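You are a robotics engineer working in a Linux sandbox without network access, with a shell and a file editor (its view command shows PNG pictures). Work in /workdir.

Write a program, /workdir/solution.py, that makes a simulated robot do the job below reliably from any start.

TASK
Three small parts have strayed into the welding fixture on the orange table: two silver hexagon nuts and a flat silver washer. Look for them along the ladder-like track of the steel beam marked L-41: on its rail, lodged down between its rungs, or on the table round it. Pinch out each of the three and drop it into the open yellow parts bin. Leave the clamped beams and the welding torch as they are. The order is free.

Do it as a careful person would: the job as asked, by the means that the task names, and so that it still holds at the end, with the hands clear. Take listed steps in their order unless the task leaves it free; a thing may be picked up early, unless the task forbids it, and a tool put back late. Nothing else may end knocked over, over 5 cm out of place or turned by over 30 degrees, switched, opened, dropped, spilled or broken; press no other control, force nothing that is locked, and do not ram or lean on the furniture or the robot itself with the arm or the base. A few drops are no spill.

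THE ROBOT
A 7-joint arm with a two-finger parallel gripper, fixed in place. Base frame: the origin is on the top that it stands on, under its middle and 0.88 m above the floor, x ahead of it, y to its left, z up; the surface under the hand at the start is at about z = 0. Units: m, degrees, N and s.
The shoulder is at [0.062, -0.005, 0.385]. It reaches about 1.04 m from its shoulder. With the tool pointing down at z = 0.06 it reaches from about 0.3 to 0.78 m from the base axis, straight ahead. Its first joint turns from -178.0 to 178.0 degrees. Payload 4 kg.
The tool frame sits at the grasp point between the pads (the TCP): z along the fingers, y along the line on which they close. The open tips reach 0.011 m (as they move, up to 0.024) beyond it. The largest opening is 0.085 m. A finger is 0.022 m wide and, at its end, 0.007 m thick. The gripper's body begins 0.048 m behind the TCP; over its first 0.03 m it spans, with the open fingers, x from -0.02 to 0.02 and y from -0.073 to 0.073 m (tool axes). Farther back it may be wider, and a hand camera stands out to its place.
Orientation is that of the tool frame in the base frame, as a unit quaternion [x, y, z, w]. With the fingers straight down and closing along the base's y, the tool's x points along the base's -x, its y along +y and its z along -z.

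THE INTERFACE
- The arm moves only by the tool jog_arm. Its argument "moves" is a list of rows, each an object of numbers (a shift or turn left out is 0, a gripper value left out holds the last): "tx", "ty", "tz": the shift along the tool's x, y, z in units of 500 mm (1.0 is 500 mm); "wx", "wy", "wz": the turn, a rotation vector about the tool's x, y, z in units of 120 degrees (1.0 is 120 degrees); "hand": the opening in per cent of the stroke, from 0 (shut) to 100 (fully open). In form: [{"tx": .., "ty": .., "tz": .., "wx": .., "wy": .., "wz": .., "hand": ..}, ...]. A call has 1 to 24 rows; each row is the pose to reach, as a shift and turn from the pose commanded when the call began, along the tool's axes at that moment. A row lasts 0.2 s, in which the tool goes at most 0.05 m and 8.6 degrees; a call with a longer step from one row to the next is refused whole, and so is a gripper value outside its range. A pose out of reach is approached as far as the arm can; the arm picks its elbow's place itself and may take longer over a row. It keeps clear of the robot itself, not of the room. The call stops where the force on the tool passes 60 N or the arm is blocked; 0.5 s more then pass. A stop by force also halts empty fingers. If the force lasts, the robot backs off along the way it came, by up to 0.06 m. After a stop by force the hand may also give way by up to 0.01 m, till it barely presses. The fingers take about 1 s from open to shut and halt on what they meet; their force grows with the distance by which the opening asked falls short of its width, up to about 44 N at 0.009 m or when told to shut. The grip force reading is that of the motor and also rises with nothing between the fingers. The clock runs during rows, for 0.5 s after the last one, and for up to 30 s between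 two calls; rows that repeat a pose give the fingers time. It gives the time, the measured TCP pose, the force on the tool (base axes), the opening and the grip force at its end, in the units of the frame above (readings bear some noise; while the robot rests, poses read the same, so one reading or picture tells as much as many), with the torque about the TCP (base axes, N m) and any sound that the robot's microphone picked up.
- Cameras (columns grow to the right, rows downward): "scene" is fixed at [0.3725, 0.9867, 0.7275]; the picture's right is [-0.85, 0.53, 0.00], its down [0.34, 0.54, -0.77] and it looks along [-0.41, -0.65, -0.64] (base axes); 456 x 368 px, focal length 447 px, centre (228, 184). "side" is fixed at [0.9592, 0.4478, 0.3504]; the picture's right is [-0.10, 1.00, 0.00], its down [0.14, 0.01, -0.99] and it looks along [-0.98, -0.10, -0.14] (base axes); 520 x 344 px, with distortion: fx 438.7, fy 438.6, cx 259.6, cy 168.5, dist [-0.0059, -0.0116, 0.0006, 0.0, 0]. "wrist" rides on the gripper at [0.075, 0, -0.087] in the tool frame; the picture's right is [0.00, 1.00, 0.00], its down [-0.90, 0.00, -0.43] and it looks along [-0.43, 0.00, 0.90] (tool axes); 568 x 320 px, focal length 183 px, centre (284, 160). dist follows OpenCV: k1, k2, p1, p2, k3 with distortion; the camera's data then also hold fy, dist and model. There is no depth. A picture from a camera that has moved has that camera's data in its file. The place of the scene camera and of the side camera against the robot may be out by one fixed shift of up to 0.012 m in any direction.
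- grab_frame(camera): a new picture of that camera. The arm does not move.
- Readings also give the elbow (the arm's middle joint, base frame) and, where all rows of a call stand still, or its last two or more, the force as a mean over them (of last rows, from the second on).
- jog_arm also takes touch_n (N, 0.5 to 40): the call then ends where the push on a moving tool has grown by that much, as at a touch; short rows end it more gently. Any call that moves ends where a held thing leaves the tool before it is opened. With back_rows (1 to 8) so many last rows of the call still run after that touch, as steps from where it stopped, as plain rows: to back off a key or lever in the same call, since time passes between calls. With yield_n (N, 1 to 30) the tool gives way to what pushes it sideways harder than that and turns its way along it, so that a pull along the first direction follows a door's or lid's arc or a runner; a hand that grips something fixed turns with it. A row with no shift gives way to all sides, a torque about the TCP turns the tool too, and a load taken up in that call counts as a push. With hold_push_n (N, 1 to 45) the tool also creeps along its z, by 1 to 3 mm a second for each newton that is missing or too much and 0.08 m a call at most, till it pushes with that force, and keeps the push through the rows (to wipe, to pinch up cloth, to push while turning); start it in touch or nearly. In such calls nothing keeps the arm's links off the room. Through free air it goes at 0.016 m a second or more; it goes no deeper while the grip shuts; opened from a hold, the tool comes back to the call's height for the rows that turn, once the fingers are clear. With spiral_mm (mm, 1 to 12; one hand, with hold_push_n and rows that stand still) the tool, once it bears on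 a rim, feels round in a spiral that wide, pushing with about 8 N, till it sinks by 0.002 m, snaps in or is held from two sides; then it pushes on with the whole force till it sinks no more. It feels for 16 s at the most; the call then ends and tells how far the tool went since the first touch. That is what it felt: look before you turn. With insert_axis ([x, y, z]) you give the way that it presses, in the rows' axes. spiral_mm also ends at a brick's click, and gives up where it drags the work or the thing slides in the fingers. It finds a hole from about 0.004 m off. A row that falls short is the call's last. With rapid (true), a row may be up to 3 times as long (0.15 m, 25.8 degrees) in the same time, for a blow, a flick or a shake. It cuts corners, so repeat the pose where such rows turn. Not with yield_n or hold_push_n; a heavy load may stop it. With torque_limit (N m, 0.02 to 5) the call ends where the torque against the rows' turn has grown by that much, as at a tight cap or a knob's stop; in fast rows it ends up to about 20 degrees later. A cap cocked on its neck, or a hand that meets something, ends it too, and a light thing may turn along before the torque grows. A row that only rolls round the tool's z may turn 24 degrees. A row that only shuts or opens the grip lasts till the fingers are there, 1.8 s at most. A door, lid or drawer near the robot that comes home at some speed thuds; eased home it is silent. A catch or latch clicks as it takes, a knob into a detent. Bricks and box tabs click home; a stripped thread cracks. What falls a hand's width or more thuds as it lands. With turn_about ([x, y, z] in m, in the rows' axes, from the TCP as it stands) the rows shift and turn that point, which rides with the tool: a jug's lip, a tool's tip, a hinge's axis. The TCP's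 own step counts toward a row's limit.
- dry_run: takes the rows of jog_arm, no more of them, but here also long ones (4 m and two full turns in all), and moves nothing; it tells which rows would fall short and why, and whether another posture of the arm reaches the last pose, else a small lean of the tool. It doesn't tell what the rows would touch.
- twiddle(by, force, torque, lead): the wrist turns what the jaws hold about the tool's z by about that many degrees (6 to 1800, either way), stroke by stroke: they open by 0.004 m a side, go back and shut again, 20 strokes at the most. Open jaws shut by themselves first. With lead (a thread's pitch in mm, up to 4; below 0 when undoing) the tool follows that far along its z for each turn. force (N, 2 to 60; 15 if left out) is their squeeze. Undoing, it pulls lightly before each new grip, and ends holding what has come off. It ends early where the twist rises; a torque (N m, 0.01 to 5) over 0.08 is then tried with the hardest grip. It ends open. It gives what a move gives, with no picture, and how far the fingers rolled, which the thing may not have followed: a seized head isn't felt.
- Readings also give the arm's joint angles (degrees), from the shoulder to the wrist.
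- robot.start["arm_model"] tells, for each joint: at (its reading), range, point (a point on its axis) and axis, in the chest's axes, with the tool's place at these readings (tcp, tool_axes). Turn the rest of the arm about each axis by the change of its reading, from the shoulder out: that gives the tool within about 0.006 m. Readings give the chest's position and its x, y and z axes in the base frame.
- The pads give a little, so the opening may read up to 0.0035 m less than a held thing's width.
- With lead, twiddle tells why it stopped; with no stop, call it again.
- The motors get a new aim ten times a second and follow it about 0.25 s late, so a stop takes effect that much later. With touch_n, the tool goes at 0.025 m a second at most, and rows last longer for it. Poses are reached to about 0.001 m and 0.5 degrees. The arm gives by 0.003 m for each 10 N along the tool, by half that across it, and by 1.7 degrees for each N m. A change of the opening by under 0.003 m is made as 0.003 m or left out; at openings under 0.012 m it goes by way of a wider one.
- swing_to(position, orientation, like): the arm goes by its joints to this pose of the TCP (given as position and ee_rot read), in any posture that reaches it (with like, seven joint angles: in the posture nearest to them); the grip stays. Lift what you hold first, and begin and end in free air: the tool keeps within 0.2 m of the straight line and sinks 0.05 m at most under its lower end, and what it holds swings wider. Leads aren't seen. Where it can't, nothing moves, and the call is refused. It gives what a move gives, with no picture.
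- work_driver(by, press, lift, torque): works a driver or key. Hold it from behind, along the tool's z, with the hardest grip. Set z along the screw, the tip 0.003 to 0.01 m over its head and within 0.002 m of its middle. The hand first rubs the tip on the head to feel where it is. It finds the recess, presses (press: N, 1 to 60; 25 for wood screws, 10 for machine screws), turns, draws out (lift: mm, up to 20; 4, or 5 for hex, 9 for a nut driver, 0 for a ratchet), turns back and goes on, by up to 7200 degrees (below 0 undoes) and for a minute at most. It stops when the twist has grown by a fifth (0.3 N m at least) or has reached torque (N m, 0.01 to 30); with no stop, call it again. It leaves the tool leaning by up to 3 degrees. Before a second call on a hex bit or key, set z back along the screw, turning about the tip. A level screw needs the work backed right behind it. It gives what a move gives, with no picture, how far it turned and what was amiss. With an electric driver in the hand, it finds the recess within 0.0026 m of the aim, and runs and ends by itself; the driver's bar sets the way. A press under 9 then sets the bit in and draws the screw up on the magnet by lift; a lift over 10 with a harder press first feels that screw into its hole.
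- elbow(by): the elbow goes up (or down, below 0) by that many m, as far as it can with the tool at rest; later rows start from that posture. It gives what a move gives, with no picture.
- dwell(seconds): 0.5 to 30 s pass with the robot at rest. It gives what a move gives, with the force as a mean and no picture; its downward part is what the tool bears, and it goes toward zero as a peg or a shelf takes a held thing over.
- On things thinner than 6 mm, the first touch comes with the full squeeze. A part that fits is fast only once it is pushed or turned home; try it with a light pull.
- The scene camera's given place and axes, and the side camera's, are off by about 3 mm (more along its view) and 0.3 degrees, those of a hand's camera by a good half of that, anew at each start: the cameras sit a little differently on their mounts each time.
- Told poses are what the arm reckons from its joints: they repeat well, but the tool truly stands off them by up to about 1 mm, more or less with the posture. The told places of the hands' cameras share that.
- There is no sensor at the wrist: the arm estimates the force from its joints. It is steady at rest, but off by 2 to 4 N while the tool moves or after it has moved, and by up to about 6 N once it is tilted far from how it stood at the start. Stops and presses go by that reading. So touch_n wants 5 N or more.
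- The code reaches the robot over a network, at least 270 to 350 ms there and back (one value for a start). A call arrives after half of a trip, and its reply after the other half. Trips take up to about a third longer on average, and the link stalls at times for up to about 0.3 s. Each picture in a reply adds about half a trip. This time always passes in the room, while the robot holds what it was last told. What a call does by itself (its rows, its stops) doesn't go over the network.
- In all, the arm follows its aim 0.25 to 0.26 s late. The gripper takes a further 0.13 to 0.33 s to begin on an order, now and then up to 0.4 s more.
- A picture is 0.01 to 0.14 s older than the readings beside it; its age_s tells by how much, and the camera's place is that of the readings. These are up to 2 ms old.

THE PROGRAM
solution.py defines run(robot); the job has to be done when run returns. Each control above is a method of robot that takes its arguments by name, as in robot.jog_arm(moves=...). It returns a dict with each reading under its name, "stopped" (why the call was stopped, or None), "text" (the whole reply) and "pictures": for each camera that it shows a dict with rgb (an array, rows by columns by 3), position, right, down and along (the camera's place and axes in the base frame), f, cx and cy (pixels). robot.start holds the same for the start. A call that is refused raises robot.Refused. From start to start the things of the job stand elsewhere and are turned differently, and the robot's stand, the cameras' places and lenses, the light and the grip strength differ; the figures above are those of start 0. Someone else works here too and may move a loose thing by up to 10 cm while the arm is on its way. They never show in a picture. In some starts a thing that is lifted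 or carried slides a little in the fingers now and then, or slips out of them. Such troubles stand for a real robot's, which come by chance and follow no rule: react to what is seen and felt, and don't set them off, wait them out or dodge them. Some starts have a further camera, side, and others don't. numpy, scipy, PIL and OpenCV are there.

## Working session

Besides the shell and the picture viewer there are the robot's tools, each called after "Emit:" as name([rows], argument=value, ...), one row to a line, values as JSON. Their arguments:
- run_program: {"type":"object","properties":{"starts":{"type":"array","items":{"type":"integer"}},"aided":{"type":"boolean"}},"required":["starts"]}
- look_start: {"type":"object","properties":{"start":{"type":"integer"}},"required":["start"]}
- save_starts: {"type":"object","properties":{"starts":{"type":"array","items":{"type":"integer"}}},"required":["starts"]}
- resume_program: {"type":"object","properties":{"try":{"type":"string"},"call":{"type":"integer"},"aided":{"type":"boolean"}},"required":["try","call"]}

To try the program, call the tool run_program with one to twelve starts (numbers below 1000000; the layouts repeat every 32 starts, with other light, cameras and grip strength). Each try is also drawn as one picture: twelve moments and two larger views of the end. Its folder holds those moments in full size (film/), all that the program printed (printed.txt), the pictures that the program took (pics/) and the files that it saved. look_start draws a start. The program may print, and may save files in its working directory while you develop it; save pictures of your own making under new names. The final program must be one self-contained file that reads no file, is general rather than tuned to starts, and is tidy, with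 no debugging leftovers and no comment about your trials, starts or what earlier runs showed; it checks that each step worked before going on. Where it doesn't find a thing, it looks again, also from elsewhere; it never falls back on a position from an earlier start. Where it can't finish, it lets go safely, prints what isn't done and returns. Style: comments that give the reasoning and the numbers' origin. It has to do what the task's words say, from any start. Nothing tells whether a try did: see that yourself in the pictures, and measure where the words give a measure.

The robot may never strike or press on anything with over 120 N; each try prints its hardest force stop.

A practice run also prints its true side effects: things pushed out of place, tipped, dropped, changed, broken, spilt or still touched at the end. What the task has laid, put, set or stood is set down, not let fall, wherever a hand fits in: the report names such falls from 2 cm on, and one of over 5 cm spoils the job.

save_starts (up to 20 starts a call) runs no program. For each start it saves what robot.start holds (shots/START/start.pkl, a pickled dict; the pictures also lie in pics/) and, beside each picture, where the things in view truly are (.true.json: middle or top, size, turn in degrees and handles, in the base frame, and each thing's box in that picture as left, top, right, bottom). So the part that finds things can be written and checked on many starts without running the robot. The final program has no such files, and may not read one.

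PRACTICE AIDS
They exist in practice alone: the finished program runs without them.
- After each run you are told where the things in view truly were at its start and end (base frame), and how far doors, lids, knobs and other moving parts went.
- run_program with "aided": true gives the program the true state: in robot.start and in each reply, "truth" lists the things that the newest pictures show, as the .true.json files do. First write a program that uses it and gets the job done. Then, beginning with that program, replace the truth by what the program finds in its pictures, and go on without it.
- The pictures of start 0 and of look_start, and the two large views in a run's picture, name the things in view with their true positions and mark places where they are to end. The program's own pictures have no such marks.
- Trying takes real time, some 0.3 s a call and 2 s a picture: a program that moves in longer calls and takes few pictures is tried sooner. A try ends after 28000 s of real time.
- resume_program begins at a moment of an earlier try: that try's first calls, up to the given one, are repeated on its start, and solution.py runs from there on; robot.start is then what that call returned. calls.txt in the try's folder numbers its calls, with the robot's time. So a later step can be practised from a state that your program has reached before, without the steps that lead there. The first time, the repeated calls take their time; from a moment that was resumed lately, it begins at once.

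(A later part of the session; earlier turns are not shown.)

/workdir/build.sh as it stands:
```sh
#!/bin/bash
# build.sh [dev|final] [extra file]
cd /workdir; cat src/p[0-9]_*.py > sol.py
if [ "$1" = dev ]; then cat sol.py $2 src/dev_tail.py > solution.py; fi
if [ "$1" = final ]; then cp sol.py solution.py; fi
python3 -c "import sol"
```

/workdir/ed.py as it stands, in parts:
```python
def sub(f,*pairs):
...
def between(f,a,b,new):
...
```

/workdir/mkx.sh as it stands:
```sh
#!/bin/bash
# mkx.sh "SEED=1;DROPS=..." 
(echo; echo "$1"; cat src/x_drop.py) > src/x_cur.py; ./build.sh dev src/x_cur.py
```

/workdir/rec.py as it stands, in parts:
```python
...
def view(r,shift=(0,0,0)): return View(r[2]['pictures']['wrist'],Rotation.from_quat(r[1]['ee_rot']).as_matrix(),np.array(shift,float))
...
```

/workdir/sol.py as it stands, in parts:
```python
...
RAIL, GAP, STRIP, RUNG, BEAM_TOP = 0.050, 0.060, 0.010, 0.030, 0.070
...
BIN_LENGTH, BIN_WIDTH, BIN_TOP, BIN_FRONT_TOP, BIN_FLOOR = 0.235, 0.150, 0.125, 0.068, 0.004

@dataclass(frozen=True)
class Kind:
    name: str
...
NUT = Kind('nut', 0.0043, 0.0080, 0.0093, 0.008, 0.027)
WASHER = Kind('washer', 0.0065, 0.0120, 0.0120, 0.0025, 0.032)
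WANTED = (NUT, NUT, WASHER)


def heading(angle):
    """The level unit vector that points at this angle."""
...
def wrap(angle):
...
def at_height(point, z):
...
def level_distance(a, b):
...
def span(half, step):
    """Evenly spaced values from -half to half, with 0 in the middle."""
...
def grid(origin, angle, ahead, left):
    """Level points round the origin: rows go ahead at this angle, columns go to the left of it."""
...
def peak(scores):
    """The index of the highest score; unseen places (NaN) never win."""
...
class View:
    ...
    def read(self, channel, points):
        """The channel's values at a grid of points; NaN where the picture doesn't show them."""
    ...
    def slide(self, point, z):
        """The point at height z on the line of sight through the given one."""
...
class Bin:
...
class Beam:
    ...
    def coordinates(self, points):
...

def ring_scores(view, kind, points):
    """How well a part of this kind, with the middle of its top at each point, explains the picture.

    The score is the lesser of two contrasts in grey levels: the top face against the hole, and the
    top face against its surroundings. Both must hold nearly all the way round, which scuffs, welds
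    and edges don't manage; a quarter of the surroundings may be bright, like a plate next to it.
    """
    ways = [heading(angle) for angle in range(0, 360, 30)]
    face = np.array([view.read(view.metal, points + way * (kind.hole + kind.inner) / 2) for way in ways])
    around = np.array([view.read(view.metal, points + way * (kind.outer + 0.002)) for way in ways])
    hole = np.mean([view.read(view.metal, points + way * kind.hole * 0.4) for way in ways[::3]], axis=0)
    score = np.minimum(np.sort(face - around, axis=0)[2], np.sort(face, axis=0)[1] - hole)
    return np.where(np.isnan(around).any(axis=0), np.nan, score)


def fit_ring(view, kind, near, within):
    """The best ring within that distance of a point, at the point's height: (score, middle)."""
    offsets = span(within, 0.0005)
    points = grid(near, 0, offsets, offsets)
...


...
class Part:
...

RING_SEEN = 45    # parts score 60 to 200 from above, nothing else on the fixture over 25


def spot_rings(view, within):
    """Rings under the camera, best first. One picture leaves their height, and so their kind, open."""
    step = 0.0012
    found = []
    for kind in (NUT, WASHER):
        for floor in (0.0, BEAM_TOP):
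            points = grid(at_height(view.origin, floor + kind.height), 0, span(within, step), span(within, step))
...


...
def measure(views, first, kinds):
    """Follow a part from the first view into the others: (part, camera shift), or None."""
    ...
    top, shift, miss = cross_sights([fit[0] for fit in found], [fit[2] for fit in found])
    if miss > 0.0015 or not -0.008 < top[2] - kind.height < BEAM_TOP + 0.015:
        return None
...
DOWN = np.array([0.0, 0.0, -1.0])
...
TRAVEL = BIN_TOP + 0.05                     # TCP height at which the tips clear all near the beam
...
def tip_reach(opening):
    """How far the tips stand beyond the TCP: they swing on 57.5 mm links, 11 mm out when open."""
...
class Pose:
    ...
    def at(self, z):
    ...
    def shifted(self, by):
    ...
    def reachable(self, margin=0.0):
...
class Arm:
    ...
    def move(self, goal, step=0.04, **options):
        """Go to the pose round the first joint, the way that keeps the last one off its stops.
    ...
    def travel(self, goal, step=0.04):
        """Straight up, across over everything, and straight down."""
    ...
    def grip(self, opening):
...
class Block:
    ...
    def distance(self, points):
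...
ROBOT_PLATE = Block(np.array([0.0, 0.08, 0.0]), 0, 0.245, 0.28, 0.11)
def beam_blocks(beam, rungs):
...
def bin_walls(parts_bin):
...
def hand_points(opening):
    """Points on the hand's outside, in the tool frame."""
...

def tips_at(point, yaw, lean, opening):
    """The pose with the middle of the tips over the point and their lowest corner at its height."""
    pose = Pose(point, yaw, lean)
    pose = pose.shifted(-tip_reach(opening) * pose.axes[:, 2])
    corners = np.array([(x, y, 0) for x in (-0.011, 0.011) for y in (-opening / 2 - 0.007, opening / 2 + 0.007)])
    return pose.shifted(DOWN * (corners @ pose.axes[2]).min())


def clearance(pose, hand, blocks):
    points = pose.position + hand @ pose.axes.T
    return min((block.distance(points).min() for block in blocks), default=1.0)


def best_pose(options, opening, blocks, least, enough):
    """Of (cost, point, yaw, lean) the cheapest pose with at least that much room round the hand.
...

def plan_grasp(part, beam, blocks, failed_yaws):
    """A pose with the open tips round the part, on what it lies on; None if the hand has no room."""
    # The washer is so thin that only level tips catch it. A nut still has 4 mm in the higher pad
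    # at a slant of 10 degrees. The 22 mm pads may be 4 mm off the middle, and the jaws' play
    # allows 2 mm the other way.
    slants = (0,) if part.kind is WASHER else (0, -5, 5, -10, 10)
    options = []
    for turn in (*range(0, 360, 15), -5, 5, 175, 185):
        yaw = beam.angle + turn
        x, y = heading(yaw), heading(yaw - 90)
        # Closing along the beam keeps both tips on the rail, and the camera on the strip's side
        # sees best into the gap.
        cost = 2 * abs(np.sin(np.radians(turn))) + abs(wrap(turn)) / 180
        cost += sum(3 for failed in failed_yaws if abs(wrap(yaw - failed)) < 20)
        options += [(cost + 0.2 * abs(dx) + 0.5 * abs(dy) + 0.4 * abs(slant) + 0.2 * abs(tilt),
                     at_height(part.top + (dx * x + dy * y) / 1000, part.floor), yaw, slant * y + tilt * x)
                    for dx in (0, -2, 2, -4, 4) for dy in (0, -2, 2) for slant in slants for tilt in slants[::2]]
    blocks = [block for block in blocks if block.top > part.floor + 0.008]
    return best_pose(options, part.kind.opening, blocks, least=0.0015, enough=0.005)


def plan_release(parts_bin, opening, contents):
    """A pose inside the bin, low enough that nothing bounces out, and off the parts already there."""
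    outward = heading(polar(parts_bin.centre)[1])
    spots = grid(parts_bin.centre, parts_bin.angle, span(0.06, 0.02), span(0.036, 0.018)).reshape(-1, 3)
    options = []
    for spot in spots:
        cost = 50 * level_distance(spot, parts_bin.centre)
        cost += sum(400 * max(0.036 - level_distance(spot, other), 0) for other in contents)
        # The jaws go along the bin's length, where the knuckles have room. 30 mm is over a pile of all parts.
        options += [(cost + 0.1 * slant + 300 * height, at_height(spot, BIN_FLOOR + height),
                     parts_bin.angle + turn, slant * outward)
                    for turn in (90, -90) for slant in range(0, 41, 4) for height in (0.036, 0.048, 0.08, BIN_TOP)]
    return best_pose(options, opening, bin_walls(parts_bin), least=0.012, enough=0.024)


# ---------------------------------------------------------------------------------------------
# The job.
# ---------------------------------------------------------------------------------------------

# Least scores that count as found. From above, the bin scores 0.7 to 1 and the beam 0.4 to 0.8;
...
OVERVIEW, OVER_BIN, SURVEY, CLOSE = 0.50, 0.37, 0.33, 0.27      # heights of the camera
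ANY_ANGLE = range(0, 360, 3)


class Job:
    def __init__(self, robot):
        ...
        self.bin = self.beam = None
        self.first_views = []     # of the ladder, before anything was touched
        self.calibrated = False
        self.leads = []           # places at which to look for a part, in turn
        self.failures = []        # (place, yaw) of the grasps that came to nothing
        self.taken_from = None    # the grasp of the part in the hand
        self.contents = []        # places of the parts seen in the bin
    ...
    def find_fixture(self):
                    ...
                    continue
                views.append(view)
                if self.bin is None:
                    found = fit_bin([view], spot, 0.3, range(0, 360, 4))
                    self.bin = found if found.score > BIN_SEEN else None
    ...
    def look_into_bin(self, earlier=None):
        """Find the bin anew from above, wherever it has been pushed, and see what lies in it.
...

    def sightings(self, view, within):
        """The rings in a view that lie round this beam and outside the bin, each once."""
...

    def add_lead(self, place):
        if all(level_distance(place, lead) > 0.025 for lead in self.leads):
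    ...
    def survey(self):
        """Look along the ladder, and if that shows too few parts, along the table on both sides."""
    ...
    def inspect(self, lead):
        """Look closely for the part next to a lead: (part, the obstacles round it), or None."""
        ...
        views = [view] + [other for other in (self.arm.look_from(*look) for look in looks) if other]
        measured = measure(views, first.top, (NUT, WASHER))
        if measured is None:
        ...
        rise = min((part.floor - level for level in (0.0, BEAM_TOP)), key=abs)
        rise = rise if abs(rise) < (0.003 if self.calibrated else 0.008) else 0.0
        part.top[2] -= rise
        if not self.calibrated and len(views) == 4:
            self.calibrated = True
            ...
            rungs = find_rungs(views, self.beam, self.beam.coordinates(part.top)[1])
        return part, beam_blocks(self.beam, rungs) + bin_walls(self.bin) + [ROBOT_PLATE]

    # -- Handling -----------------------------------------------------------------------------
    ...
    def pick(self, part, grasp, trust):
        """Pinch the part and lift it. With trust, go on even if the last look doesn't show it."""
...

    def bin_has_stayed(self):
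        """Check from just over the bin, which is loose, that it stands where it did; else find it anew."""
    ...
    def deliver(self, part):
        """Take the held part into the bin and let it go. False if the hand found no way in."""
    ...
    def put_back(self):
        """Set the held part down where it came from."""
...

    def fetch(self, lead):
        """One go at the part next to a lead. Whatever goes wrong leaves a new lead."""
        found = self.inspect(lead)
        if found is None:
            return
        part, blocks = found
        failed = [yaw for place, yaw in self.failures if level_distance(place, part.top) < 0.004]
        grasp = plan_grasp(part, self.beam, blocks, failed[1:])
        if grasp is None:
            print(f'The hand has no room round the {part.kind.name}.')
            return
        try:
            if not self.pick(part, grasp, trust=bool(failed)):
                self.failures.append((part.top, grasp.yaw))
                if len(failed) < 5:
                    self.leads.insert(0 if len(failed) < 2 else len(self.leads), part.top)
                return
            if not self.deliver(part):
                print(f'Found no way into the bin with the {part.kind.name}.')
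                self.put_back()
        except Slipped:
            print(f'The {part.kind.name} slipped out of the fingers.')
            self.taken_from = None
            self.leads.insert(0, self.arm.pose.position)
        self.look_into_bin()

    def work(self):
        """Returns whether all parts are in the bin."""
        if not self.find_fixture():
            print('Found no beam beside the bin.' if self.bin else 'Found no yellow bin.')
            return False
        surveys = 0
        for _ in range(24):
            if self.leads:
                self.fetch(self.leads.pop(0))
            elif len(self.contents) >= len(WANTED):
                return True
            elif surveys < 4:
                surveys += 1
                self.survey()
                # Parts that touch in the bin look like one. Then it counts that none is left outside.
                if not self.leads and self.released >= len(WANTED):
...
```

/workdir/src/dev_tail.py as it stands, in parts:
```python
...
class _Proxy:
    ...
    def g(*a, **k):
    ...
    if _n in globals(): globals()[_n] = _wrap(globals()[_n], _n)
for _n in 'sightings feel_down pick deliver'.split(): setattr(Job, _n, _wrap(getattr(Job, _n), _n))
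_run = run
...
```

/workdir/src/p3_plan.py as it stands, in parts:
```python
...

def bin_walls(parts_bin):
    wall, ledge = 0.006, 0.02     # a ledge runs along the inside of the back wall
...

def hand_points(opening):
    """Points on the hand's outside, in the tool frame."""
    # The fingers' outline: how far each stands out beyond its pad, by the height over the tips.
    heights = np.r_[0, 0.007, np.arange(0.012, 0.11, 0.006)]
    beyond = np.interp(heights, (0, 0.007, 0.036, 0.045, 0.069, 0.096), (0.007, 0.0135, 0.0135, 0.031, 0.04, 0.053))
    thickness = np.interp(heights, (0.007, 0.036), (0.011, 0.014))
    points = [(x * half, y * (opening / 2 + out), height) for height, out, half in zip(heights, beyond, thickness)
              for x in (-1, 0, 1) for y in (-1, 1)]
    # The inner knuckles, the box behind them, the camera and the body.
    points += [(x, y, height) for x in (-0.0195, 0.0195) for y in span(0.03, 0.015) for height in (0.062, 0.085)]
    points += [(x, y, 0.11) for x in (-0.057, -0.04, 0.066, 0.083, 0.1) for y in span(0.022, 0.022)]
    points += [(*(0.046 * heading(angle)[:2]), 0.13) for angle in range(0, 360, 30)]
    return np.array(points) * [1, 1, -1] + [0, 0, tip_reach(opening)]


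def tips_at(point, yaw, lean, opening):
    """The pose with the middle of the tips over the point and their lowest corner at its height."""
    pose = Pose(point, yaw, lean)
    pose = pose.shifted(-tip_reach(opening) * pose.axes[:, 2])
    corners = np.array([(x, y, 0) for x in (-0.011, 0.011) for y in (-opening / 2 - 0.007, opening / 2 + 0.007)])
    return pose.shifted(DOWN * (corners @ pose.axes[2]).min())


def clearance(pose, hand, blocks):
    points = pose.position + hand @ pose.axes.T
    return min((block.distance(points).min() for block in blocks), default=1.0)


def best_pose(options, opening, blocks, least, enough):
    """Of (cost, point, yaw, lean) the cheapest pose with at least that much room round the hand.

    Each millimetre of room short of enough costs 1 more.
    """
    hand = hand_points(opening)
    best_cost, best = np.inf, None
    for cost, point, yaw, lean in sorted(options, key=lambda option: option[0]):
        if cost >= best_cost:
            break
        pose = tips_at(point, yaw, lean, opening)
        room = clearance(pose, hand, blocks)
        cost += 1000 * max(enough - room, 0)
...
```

View /workdir/my/s9l.png

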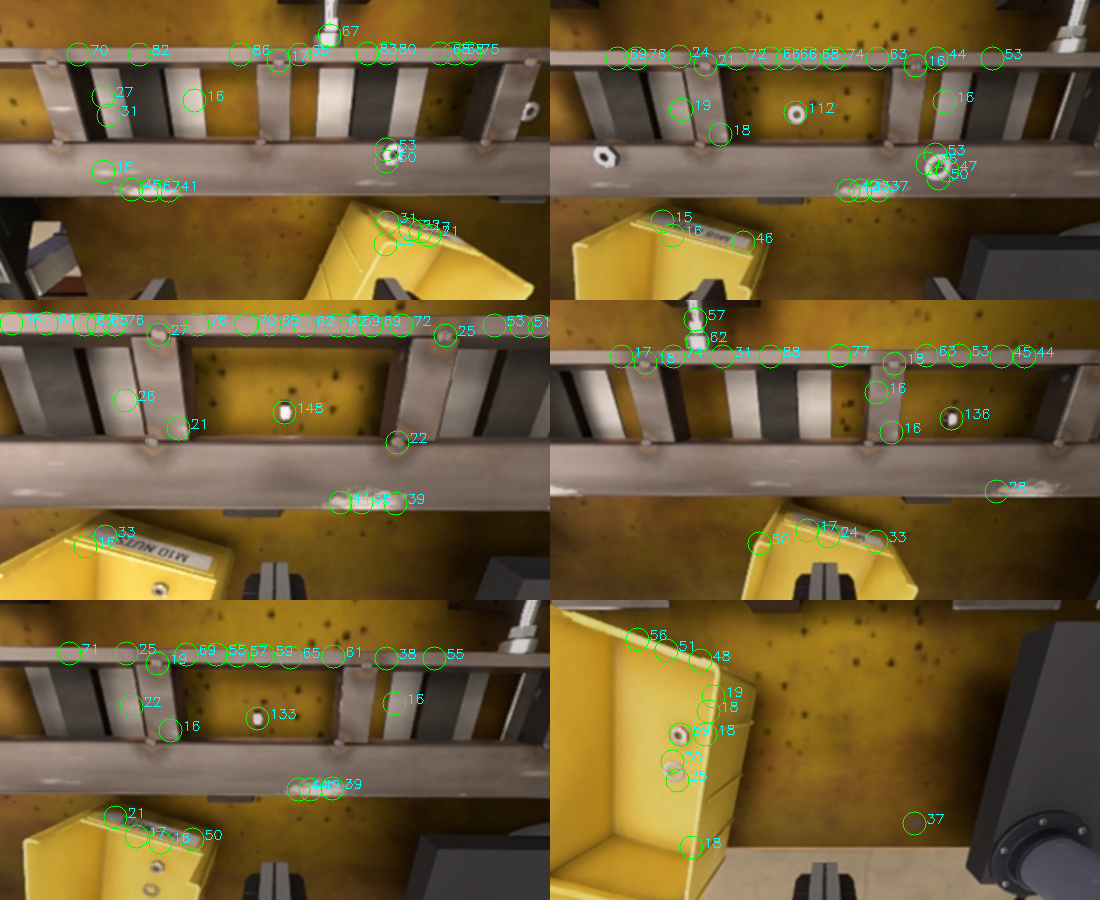

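```bash
cd /workdir; cat ed.py; cat > e1.py <<'E'
from ed import *
sub('src/p0_head.py',
("WANTED = (NUT, NUT, WASHER)\n",
 "# A nut that has tumbled onto its side, or leans on something, shows no hole: it is only a bright lump.\n"
 "LUMP = Kind('nut', 0.0, 0.0080, 0.0115, 0.013, 0.029)\n"
 "WANTED = (NUT, NUT, WASHER)\n"))
between('src/p1_see.py','def ring_scores','@dataclass\nclass Part','''def part_scores(view, kind, points):
    """How well a part of this kind, with the middle of its top at each point, explains the picture.

    The score is the lesser of two contrasts in grey levels. One is the top face against its
    surroundings, of which a sixth may be bright, like a plate next to it. For a ring the other is
    the face against the hole, which scuffs, welds and edges don't manage. For a lump it is the face
    against the darker of any two opposite neighbours, which rules out bright lines.
    """
    def circle(radius, count=12):
        return np.array([view.read(view.metal, points + radius * heading(angle))
                         for angle in np.arange(count) * 360 / count])

    around = circle(kind.outer + 0.002)
    if kind.hole:
        face = circle((kind.hole + kind.inner) / 2)
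        other = np.sort(face, axis=0)[1] - circle(0.4 * kind.hole, 4).mean(axis=0)
    else:
        face = (circle(0.3 * kind.inner, 6) + circle(0.7 * kind.inner, 6)).mean(axis=0) / 2
        other = face - np.minimum(around[:6], around[6:]).max(axis=0)
    score = np.minimum(np.sort(face - around, axis=0)[2], other)
    return np.where(np.isnan(around).any(axis=0), np.nan, score)


def fit_part(view, kind, near, within):
    """The best fit within that distance of a point, at the point's height: (score, middle)."""
    offsets = span(within, 0.0005)
    points = grid(near, 0, offsets, offsets)
    scores = np.nan_to_num(part_scores(view, kind, points))
    index = peak(scores)
    if scores[index] <= 0:
        return 0.0, near
    # The score has a flat top, so the middle of that top is truer than its highest point.
    weights = np.maximum(scores - 0.6 * scores[index], 0)
    weights[np.linalg.norm(points - points[index], axis=-1) > kind.inner / 2] = 0
    return float(scores[index]), np.tensordot(weights, points, 2) / weights.sum()


''')
import re
for f in ('src/p1_see.py','src/p4_job.py'):
    s=open(f).read()
    s=s.replace('fit_ring','fit_part').replace('ring_scores','part_scores').replace('RING_SEEN','PART_SEEN').replace('spot_rings','spot_parts')
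    open(f,'w').write(s)
sub('src/p1_see.py',
('''def spot_parts(view, within):
    """Rings under the camera, best first. One picture leaves their height, and so their kind, open."""''',
'''def spot_parts(view, kinds, within):
    """Parts under the camera, best first. One picture leaves their height, and so their kind, open."""'''),
("    for kind in (NUT, WASHER):\n        for floor","    for kind in kinds:\n        for floor"),
("    if miss > 0.0015 or not","    # A lump's brightest spot wanders with the view.\n    if miss > (0.0015 if kind.hole else 0.003) or not"))

sub('src/p3_plan.py',
('''def tips_at(point, yaw, lean, opening):
    """The pose with the middle of the tips over the point and their lowest corner at its height."""
    pose = Pose(point, yaw, lean)
    pose = pose.shifted(-tip_reach(opening) * pose.axes[:, 2])
    corners = np.array([(x, y, 0) for x in (-0.011, 0.011) for y in (-opening / 2 - 0.007, opening / 2 + 0.007)])
    return pose.shifted(DOWN * (corners @ pose.axes[2]).min())
''','''def tips_at(point, yaw, lean, opening):
    """The pose with the tips' lowest corners at the point's height.

    Open tips have their middle over the point. Shut tips have those corners on it.
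    """
    pose = Pose(point, yaw, lean)
    axes = pose.axes
    corners = np.array([(x, y * (opening / 2 + 0.007), 0) for x in (-0.011, 0.011) for y in (-1, 1)]) @ axes.T
    lowest = corners[corners[:, 2] < corners[:, 2].min() + 0.0005].mean(axis=0)
    return pose.shifted(-tip_reach(opening) * axes[:, 2] - (lowest * [0, 0, 1] if opening else lowest))
'''))
between('src/p3_plan.py','def plan_grasp','def plan_release','''def plan_grasp(part, beam, blocks, failed_yaws):
    """A pose with the open tips round the part, on what it lies on; None if the hand has no room."""
    # The washer is so thin that only level tips catch it. A nut still has 4 mm of its height in
    # both pads with the jaws' line slanted by 10 degrees, or with the hand tilted about it by 20.
    # The 22 mm pads may be 6 mm off the middle, and the jaws' play allows 2 mm the other way.
    slants, tilts = ((0,), (0,)) if part.kind is WASHER else ((0, -5, 5, -10, 10), (0, -5, 5, -10, 10, -20, 20))
    options = []
    for turn in (*range(0, 360, 15), -5, 5, 175, 185):
        yaw = beam.angle + turn
        x, y = heading(yaw), heading(yaw - 90)
        # Closing along the beam keeps both tips on the rail, and the camera on the strip's side
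        # sees best into the gap.
        cost = 2 * abs(np.sin(np.radians(turn))) + abs(wrap(turn)) / 180
        cost += sum(3 for failed in failed_yaws if abs(wrap(yaw - failed)) < 20)
        options += [(cost + 0.04 * dx ** 2 + 0.5 * abs(dy) + 0.4 * abs(slant) + 0.2 * abs(tilt),
                     at_height(part.top + (dx * x + dy * y) / 1000, part.floor), yaw, slant * y + tilt * x)
                    for dx in (0, -3, 3, -6, 6) for dy in (0, -2, 2) for slant in slants for tilt in tilts]
    return best_pose(options, part.kind.opening, blocks, least=0.0015, enough=0.005)


def plan_drag(part, beam, blocks):
    """How to draw a cornered part into the open: (pose with the shut tips on it, way), or None."""
    open_hand = hand_points(part.kind.opening)

    def room_after(way):
        poses = [tips_at(at_height(part.top + way, part.floor), beam.angle + turn, np.zeros(3), part.kind.opening)
                 for turn in range(0, 360, 30)]
        return max((min(clearance(pose, open_hand, blocks), 0.008) for pose in poses
                    if pose.reachable(0.01) and pose.at(TRAVEL).reachable(0.01)), default=-1.0)

    ways = [length * heading(beam.angle + turn) for length in (0.025, 0.05) for turn in range(0, 360, 30)]
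    ways += [length * heading(beam.angle + turn) for length in (0.025, 0.05) for turn in (-105, -75, 75, 105)]
    # The shut fingers widen by 30 degrees a side, so a lean of 35 lets their tips reach any wall.
    # It is about one of the tool's axes, so that a whole edge of the tips bears on the part.
    options = [(0.1 * slant + abs(np.sin(np.radians(turn))), part.top, beam.angle + turn,
                slant * heading(beam.angle + turn + side))
               for turn in range(0, 360, 15) for side in range(0, 360, 90) for slant in range(0, 36, 5)]
    for way in sorted(ways, key=lambda way: 0.05 * np.linalg.norm(way) - room_after(way))[:8]:
        pose = best_pose(options, 0, blocks, least=0.001, enough=0.004, way=way)
        if pose is not None:
            return pose, way
    return None


''')
between('src/p3_plan.py','def best_pose','def plan_grasp','''def best_pose(options, opening, blocks, least, enough, way=None):
    """Of (cost, point, yaw, lean) the cheapest pose with at least that much room round the hand.

    Each millimetre of room short of enough costs 1 more. With a way, the room must last along it.
    """
    hand = hand_points(opening)
    best_cost, best = np.inf, None
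    for cost, point, yaw, lean in sorted(options, key=lambda option: option[0]):
        if cost >= best_cost:
            break
        pose = tips_at(point, yaw, lean, opening)
        poses = [pose] if way is None else [pose.shifted(share * way) for share in (0, 0.5, 1)]
        room = min(clearance(each, hand, blocks) for each in poses)
        cost += 1000 * max(enough - room, 0)
        if room >= least and cost < best_cost and all(each.reachable() and each.at(TRAVEL).reachable()
                                                      for each in poses):
            best_cost, best = cost, pose
    return best


''')
sub('src/p3_plan.py',("        # The jaws go along the bin's length, where the knuckles have room. 30 mm is over a pile of all parts.\n",
"        # The jaws go along the bin's length, where the knuckles have room. With the tips 36 mm up\n        # they pass over a nut that stands on another.\n"))

sub('src/p4_job.py',
("        self.first_views = []     # of the ladder, before anything was touched\n",
 "        self.overviews = []       # of the table and ...\n        self.first_views = []     # ... of the ladder, before anything was touched\n"),
("        self.taken_from = None    # the grasp",
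 "        self.visited = []         # places where parts have lain\n        self.astray = False       # whether a part may have tumbled\n        self.taken_from = None    # the grasp"),
("                views.append(view)\n","                views.append(view)\n                self.overviews.append(view)\n"))
between('src/p4_job.py','    def sightings','    def add_lead','''    def is_new(self, view, lump):
        """Bolts and welds are bright lumps too, but the first views already show those."""
        if any(level_distance(view.slide(lump.top, place[2]), place) < 0.015 for place in self.visited):
            return True
        earlier = sorted(self.first_views + self.overviews, key=lambda old: np.linalg.norm(old.origin - view.origin))
        return all(fit_part(old, LUMP, view.slide(lump.top, z), 0.003)[0] < lump.score / 2
                   for old in earlier[:3] for z in np.arange(0, BEAM_TOP + 0.025, 0.01))

    def sightings(self, view, within):
        """The parts in a view that lie round this beam and outside the bin, each once."""
        outline = Block(self.bin.centre, self.bin.angle, BIN_LENGTH, BIN_WIDTH, BIN_TOP)
        found = []
        for part in spot_parts(view, (NUT, WASHER), within) + spot_parts(view, (LUMP,) if self.astray else (), within):
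            across, _ = self.beam.coordinates(view.slide(part.top, BEAM_TOP))
            over_beam = -GAP / 2 - RAIL < across < GAP / 2 + STRIP
            over_rail = -GAP / 2 - RAIL + 0.005 < across < -GAP / 2 - 0.005
            if ((over_beam if part.floor > BEAM_TOP / 2 else not over_rail) and -0.45 < across < 0.2
                    and all(outline.distance(view.slide(part.top, z)) > 0 for z in (BIN_FLOOR, BIN_FRONT_TOP))
                    and all(level_distance(view.slide(part.top, other.top[2]), other.top) > 0.015 for other in found)
                    and (part.kind is not LUMP or self.is_new(view, part))):
                found.append(part)
        return found

''')
sub('src/p4_job.py',
("measure(views, first.top, (NUT, WASHER))","measure(views, first.top, (LUMP,) if first.kind is LUMP else (NUT, WASHER))"),
("(0.003 if self.calibrated else 0.008)","(0.003 if self.calibrated and part.kind is not LUMP else 0.008)"),
("if not self.calibrated and len(views) == 4:","if not self.calibrated and len(views) == 4 and part.kind is not LUMP:"),
("        return part, beam_blocks(self.beam, rungs) + bin_walls(self.bin) + [ROBOT_PLATE]\n",
 "        blocks = beam_blocks(self.beam, rungs) + bin_walls(self.bin) + [ROBOT_PLATE]\n        return part, [block for block in blocks if block.top > part.floor + 0.008]\n"),
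("    def bin_has_stayed(self):",'''    def drag(self, pose, way):
        """Press the shut tips on a part and draw it along: the pads hold better than the table does."""
        self.arm.grip(0)
        z = pose.position[2]
        if (self.arm.travel(pose.at(BEAM_TOP + 0.055)) and self.arm.move(pose.at(z + 0.006), touch_n=8)
                and not self.arm.move(pose.at(z - 0.005), step=0.001, touch_n=5)):
            # The arm gives 3 mm for 10 N.
            pressed = pose.at(self.arm.pose.position[2] - 0.002)
            self.arm.move(pressed)
            self.arm.move(pressed.shifted(way), step=0.004, touch_n=20)
        self.arm.move(self.arm.pose.at(TRAVEL))

    def bin_has_stayed(self):'''))
between('src/p4_job.py','    def fetch','    def work','''    def fetch(self, lead):
        """One go at the part next to a lead. Whatever goes wrong leaves a new lead."""
        found = self.inspect(lead)
        if found is None:
            return
        part, blocks = found
        self.visited.append(part.top)
        failed = [yaw for place, yaw in self.failures if level_distance(place, part.top) < 0.004]
        if len(failed) >= TRIES:
            return
        grasp = plan_grasp(part, self.beam, blocks, failed[1:])
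        # After three vain grasps something unseen is in the way, so then the part is shifted too.
        if grasp is None or len(failed) == 3:
            drag = plan_drag(part, self.beam, blocks)
            if drag is not None:
                print(f'Drawing the {part.kind.name} into the open.')
                self.drag(*drag)
                self.note_failure(part, drag[0], len(failed))
                return
        if grasp is None:
            print(f'The hand has no room at the {part.kind.name}.')
            return
        before = len(self.contents)
        try:
            if not self.pick(part, grasp, trust=bool(failed)):
                self.note_failure(part, grasp, len(failed))
                return
            if not self.deliver(part):
                print(f'Found no way into the bin with the {part.kind.name}.')
                self.put_back()
            place = part.top
        except Slipped:
            print(f'The {part.kind.name} slipped out of the fingers.')
            self.taken_from = None
            place = self.arm.pose.position
        self.look_into_bin()
        if len(self.contents) <= before:
            self.astray = True
            self.leads.insert(0, place)

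    def note_failure(self, part, pose, earlier):
        """Look for the part again: at once at first, later only after the others."""
        self.astray = True
        self.failures.append((part.top, pose.yaw))
        self.leads.insert(0 if earlier < 2 else len(self.leads), part.top)

''')
sub('src/p4_job.py',("ANY_ANGLE = range(0, 360, 3)\n","TRIES = 6       # at a part that stays in one place\n"),
("                surveys += 1\n                self.survey()\n","                self.astray |= surveys > 0\n                surveys += 1\n                self.survey()\n"))
E
python3 e1.py; ./build.sh; cat > t3.py <<'E'
from sol import *
import time
beam=Beam(np.array([0.242,0.4,0]),0.0,1)
bn=Bin(np.array([0.0,0.55,0]),-10.,1)
blocks=beam_blocks(beam,[-0.0855,0.0855])+bin_walls(bn)+[ROBOT_PLATE]
def show(x,y,kind=NUT):
    p=Part(kind,np.array([x,y,kind.height]),100); t=time.time(); g=plan_grasp(p,beam,blocks,[])
    if g: print(x,y,'grasp',round(g.yaw),np.round(g.lean,1)[:2],np.round((g.position-p.top)*1000)[:2],'%.1fs'%(time.time()-t))
    else:
        t1=time.time()-t; d=plan_drag(p,beam,blocks)
        print(x,y,'drag',d and (round(d[0].yaw),np.round(d[0].lean,1)[:2],np.round(d[1],3)[:2]),'%.1fs %.1fs'%(t1,time.time()-t))
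for x in (0.221,0.235,0.263):
    for y in (0.4,0.425,0.435,0.445,0.461): show(x,y)
for x,y in ((0.153,0.4),(0.153,0.55),(0.135,0.52),(0.14,0.6),(0.0,0.465),(0.0,0.635),(0.1,0.25),(0.14,0.25),(0.1,0.3)): show(x,y)
show(0.15,0.4,WASHER);show(0.225,0.4,WASHER);show(0.242,0.455,WASHER);show(0,0.46,WASHER)
E
python3 t3.py
```

```text
def sub(f,*pairs):
    s=open(f).read()
    for a,b in pairs:
        assert s.count(a)==1,(f,a,s.count(a))
        s=s.replace(a,b)
    open(f,'w').write(s)
def between(f,a,b,new):
    s=open(f).read(); i=s.index(a); j=s.index(b,i) if b else len(s)
    open(f,'w').write(s[:i]+new+s[j:])
0.221 0.4 grasp 0 [-10.  -0.] [10.  0.] 0.6s
0.221 0.425 grasp 0 [-10.  10.] [10. -4.] 3.4s
0.221 0.435 drag None 5.1s 11.0s
0.221 0.445 drag None 5.3s 11.5s
0.221 0.461 drag None 4.9s 10.0s
0.235 0.4 grasp 0 [0. 0.] [3. 0.] 0.1s
0.235 0.425 grasp 0 [-0. 10.] [ 3. -4.] 0.5s
0.235 0.435 drag (0, array([ 0., 10.]), array([ 0.006, -0.024])) 4.0s 4.2s
0.235 0.445 drag (0, array([ 0., 20.]), array([ 0.013, -0.048])) 3.8s 4.2s
0.235 0.461 drag None 3.7s 7.7s
0.263 0.4 grasp 0 [10.  0.] [-10.   0.] 0.4s
0.263 0.425 grasp 0 [10. 10.] [-10.  -4.] 2.5s
0.263 0.435 grasp 90 [-5.  0.] [4. 0.] 3.7s
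0.263 0.445 grasp 90 [-5.  0.] [4. 0.] 4.0s
0.263 0.461 drag None 5.1s 11.4s
0.153 0.4 grasp 0 [10.  0.] [-10.   0.] 0.7s
0.153 0.55 drag None 5.6s 11.4s
0.135 0.52 grasp 175 [0. 0.] [ 3. -0.] 0.9s
0.14 0.6 drag None 5.3s 11.6s
0.0 0.465 grasp 150 [-8.7  5. ] [ 5. -0.] 2.7s
0.0 0.635 grasp 330 [ 8.7 -5. ] [-5.  0.] 1.6s
0.1 0.25 grasp 90 [ -0. -10.] [2. 7.] 1.1s
0.14 0.25 grasp 0 [0. 0.] [0. 2.] 0.5s
0.1 0.3 grasp 0 [0. 0.] [0. 0.] 0.2s
0.15 0.4 drag None 0.1s 4.0s
0.225 0.4 drag None 0.1s 3.9s
0.242 0.455 drag None 0.1s 3.9s
0 0.46 drag None 0.1s 4.0s
```

```bash
cd /workdir; cat > e2.py <<'E'
from ed import *
between('src/p3_plan.py','def hand_points','def plan_release','''def hand_points(opening):
    """Points all over the hand, in the tool frame, so close together that no wall fits between them."""
    # The fingers' outline: how far each stands out beyond its pad, by the height over the tips.
    heights = np.r_[0, 0.007, np.arange(0.012, 0.11, 0.006)]
    beyond = np.interp(heights, (0, 0.007, 0.036, 0.045, 0.069, 0.096), (0.007, 0.0135, 0.0135, 0.031, 0.04, 0.053))
    thickness = np.interp(heights, (0.007, 0.036), (0.011, 0.014))
    points = [(x, y, height) for height, out, half in zip(heights, opening / 2 + beyond, thickness)
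              for x in (-half, 0, half) for y in np.linspace(-out, out, int(out / 0.005) + 2)]
    # The inner knuckles, the box behind them, the camera and the body.
    points += [(x, y, height) for x in (-0.0195, 0.0195) for y in span(0.03, 0.01) for height in (0.062, 0.085)]
    points += [(x, y, 0.11) for x in (-0.057, -0.04, 0.066, 0.083, 0.1) for y in span(0.022, 0.022)]
    points += [(*(0.046 * heading(angle)[:2]), 0.13) for angle in range(0, 360, 30)]
    return np.array(points) * [1, 1, -1] + [0, 0, tip_reach(opening)]


def tips_at(point, yaw, lean, opening):
    """The pose with the middle of the tips over the point and their lowest corner at its height."""
    pose = Pose(point, yaw, lean)
    axes = pose.axes
    lowest = abs(axes[2, 0]) * 0.011 + abs(axes[2, 1]) * (opening / 2 + 0.007)
    return pose.shifted(-tip_reach(opening) * axes[:, 2] - lowest * DOWN)


def clearance(pose, hand, blocks):
    points = pose.position + hand @ pose.axes.T
    return min((block.distance(points).min() for block in blocks), default=1.0)


def in_reach(pose, margin=0.0):
    return pose.reachable(margin) and pose.at(TRAVEL).reachable(margin)


def best_pose(options, opening, blocks, least, enough):
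    """Of (cost, point, yaw, lean) the cheapest pose with at least that much room round the hand.

    Each millimetre of room short of enough costs 1 more.
    """
    hand = hand_points(opening)
    best_cost, best = np.inf, None
    for cost, point, yaw, lean in sorted(options, key=lambda option: option[0]):
        if cost >= best_cost:
            break
        pose = tips_at(point, yaw, lean, opening)
        room = clearance(pose, hand, blocks)
        cost += 1000 * max(enough - room, 0)
        if room >= least and cost < best_cost and in_reach(pose):
            best_cost, best = cost, pose
    return best


def options_round(point, beam, plays, slants, tilts, failed_yaws=()):
    """Ways to set the tips on a point, for best_pose.

    The 22 mm pads may be 6 mm off the middle along their width, and one of plays (mm) off it along
    the jaws' line. Slants tip that line, tilts turn the hand about it.
    """
    options = []
    for turn in (*range(0, 360, 15), -5, 5, 175, 185):
        yaw = beam.angle + turn
        x, y = heading(yaw), heading(yaw - 90)
        # Closing along the beam keeps both tips on the rail, and the camera on the strip's side
        # sees best into the gap.
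        cost = 2 * abs(np.sin(np.radians(turn))) + abs(wrap(turn)) / 180
        cost += sum(3 for failed in failed_yaws if abs(wrap(yaw - failed)) < 20)
        options += [(cost + 0.06 * dx ** 2 + 0.5 * abs(dy) + 0.4 * abs(slant) + 0.2 * abs(tilt),
                     point + (dx * x + dy * y) / 1000, yaw, slant * y + tilt * x)
                    for dx in span(6, 3) for dy in plays for slant in slants for tilt in tilts]
    return options


def plan_grasp(part, beam, blocks, failed_yaws):
    """A pose with the open tips round the part, on what it lies on; None if the hand has no room."""
    # The washer is so thin that only level tips catch it. A nut still has half its height in both
    # pads at a slant of 10 degrees, or at a tilt of 20.
    slants, tilts = ((0,), (0,)) if part.kind is WASHER else (span(10, 5), (-20, *span(10, 5), 20))
    options = options_round(at_height(part.top, part.floor), beam, span(2, 2), slants, tilts, failed_yaws)
    return best_pose(options, part.kind.opening, blocks, least=0.0015, enough=0.005)


def plan_drag(part, beam, blocks):
    """How to draw a cornered part into the open: (pose with the shut tips on it, way), or None."""
    # The shut fingers widen by 30 degrees a side, so a slant of 35 lets their tips reach any wall.
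    options = options_round(part.top, beam, (0,), span(35, 7), span(10, 5))
    pose = best_pose(options, 0, blocks, least=0.0005, enough=0.004)
    if pose is None:
        return None
    shut_hand, open_hand = hand_points(0), hand_points(part.kind.opening)

    def gain(way):
        grasps = [tips_at(at_height(part.top + way, part.floor), beam.angle + turn, np.zeros(3), part.kind.opening)
                  for turn in range(0, 360, 15)]
        room = max((clearance(grasp, open_hand, blocks) for grasp in grasps if in_reach(grasp, 0.01)), default=-1.0)
        return min(room, 0.008) + 0.05 * min(block.distance(part.top + way) for block in blocks)

    ways = [length * heading(beam.angle + turn) for length in (0.02, 0.035, 0.05) for turn in range(0, 360, 15)]
    ways = [way for way in ways if in_reach(pose.shifted(way))
            and all(clearance(pose.shifted(share * way), shut_hand, blocks) > 0 for share in (0.25, 0.5, 0.75, 1))]
    return (pose, max(ways, key=gain)) if ways else None


''')
sub('src/p3_plan.py',('def bin_walls(parts_bin):','''def bin_block(parts_bin):
    return Block(parts_bin.centre, parts_bin.angle, BIN_LENGTH, BIN_WIDTH, BIN_TOP)


def bin_walls(parts_bin):'''))
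sub('src/p4_job.py',("Block(self.bin.centre, self.bin.angle, BIN_LENGTH, BIN_WIDTH, BIN_TOP)","bin_block(self.bin)"),
("bin_walls(self.bin) + [ROBOT_PLATE]","[bin_block(self.bin), ROBOT_PLATE]"))
E
python3 e2.py; ./build.sh; sed -i 's/bin_walls(bn)+\[ROBOT_PLATE\]/[bin_block(bn),ROBOT_PLATE]/' t3.py; python3 t3.py
```

```text
0.221 0.4 grasp 0 [-10.  -0.] [10.  0.] 0.8s
0.221 0.425 grasp 0 [-10.  10.] [10. -4.] 3.3s
0.221 0.435 drag (0, array([-10.,   7.]), array([ 0.013, -0.048])) 4.5s 5.1s
0.221 0.445 drag (0, array([-10.,  14.]), array([ 0.013, -0.048])) 4.5s 5.5s
0.221 0.461 drag (5, array([-8. , 34.4]), array([ 0.01 , -0.017])) 4.7s 7.1s
0.235 0.4 grasp 0 [0. 0.] [3. 0.] 0.2s
0.235 0.425 grasp 0 [-0. 10.] [ 3. -4.] 0.6s
0.235 0.435 drag (5, array([-0.6,  7. ]), array([ 0.009, -0.034])) 4.6s 4.8s
0.235 0.445 drag (5, array([-1.2, 13.9]), array([ 0.009, -0.034])) 5.0s 5.4s
0.235 0.461 drag (0, array([-0., 28.]), array([-0.   , -0.035])) 5.2s 6.9s
0.263 0.4 grasp 0 [10.  0.] [-10.   0.] 0.8s
0.263 0.425 grasp 0 [10. 10.] [-10.  -4.] 3.5s
0.263 0.435 drag (0, array([10.,  7.]), array([-0.013, -0.048])) 4.6s 5.2s
0.263 0.445 drag (0, array([10., 14.]), array([-0.013, -0.048])) 4.6s 5.6s
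0.263 0.461 drag (-5, array([ 8. , 34.4]), array([-0.005, -0.019])) 5.9s 8.7s
0.153 0.4 grasp 0 [10.  0.] [-10.   0.] 0.8s
0.153 0.55 drag None 4.6s 6.8s
0.135 0.52 drag (180, array([-10.,   0.]), array([-0.  , -0.05])) 6.7s 7.5s
0.14 0.6 drag None 5.6s 7.9s
0.0 0.465 grasp 75 [ 5.2 19.3] [ -4. -14.] 4.4s
0.0 0.635 drag (105, array([-10.9, -13.3]), array([0.05, 0.  ])) 5.0s 6.8s
0.1 0.25 grasp 90 [ -0. -10.] [2. 7.] 1.2s
0.14 0.25 grasp 0 [0. 0.] [0. 2.] 0.8s
0.1 0.3 grasp 0 [0. 0.] [0. 0.] 0.2s
0.15 0.4 drag (0, array([10.,  0.]), array([-0.048, -0.013])) 0.2s 0.6s
0.225 0.4 drag (0, array([-10.,  -0.]), array([0.01 , 0.017])) 0.1s 0.4s
0.242 0.455 drag (0, array([-0., 21.]), array([-0.  , -0.05])) 0.2s 1.2s
0 0.46 drag (-5, array([ 2.4, 27.9]), array([-0.013, -0.048])) 0.1s 1.7s
```

```bash
cd /workdir; cat > e3.py <<'E'
from ed import *
between('src/p3_plan.py','def bin_block','def bin_walls','''def bin_block(parts_bin, top):
    return Block(parts_bin.centre, parts_bin.angle, BIN_LENGTH, BIN_WIDTH, top)


''')
sub('src/p4_job.py',("outline = bin_block(self.bin)","outline = bin_block(self.bin, BIN_TOP)"),
("[bin_block(self.bin), ROBOT_PLATE]","bin_walls(self.bin) + [bin_block(self.bin, BIN_FRONT_TOP), ROBOT_PLATE]"))
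sub('src/dev_tail.py',("'sightings feel_down pick deliver'","'sightings feel_down pick deliver drag'"))
E
python3 e3.py; ./mkx.sh "SEED=1;DROPS=3;CHANCE=0.75;WASHER_TOO=False;ROWS=(1,9)"; sed -i 's/\[bin_block(bn),ROBOT_PLATE\]/bin_walls(bn)+[bin_block(bn,0.068),ROBOT_PLATE]/' t3.py; python3 t3.py | tail -14
```

```text
0.263 0.461 drag (-5, array([ 8. , 34.4]), array([-0.005, -0.019])) 6.9s 10.1s
0.153 0.4 grasp 0 [10.  0.] [-10.   0.] 1.0s
0.153 0.55 drag None 8.1s 10.7s
0.135 0.52 grasp 175 [0. 0.] [ 3. -0.] 1.1s
0.14 0.6 drag None 7.6s 11.1s
0.0 0.465 grasp 75 [2.6 9.7] [ -3. -10.] 5.7s
0.0 0.635 drag (75, array([-9.3, -7.8]), array([-0.019,  0.005])) 6.5s 8.6s
0.1 0.25 grasp 90 [ -0. -10.] [2. 7.] 1.9s
0.14 0.25 grasp 0 [0. 0.] [0. 2.] 0.6s
0.1 0.3 grasp 0 [0. 0.] [0. 0.] 0.2s
0.15 0.4 drag (0, array([10.,  0.]), array([-0.048, -0.013])) 0.2s 0.8s
0.225 0.4 drag (0, array([-10.,  -0.]), array([0.01 , 0.017])) 0.4s 0.6s
0.242 0.455 drag (0, array([-0., 21.]), array([-0.  , -0.05])) 0.2s 2.1s
0 0.46 drag (75, array([2.6, 9.7]), array([ 0.01 , -0.017])) 0.2s 1.0s
```

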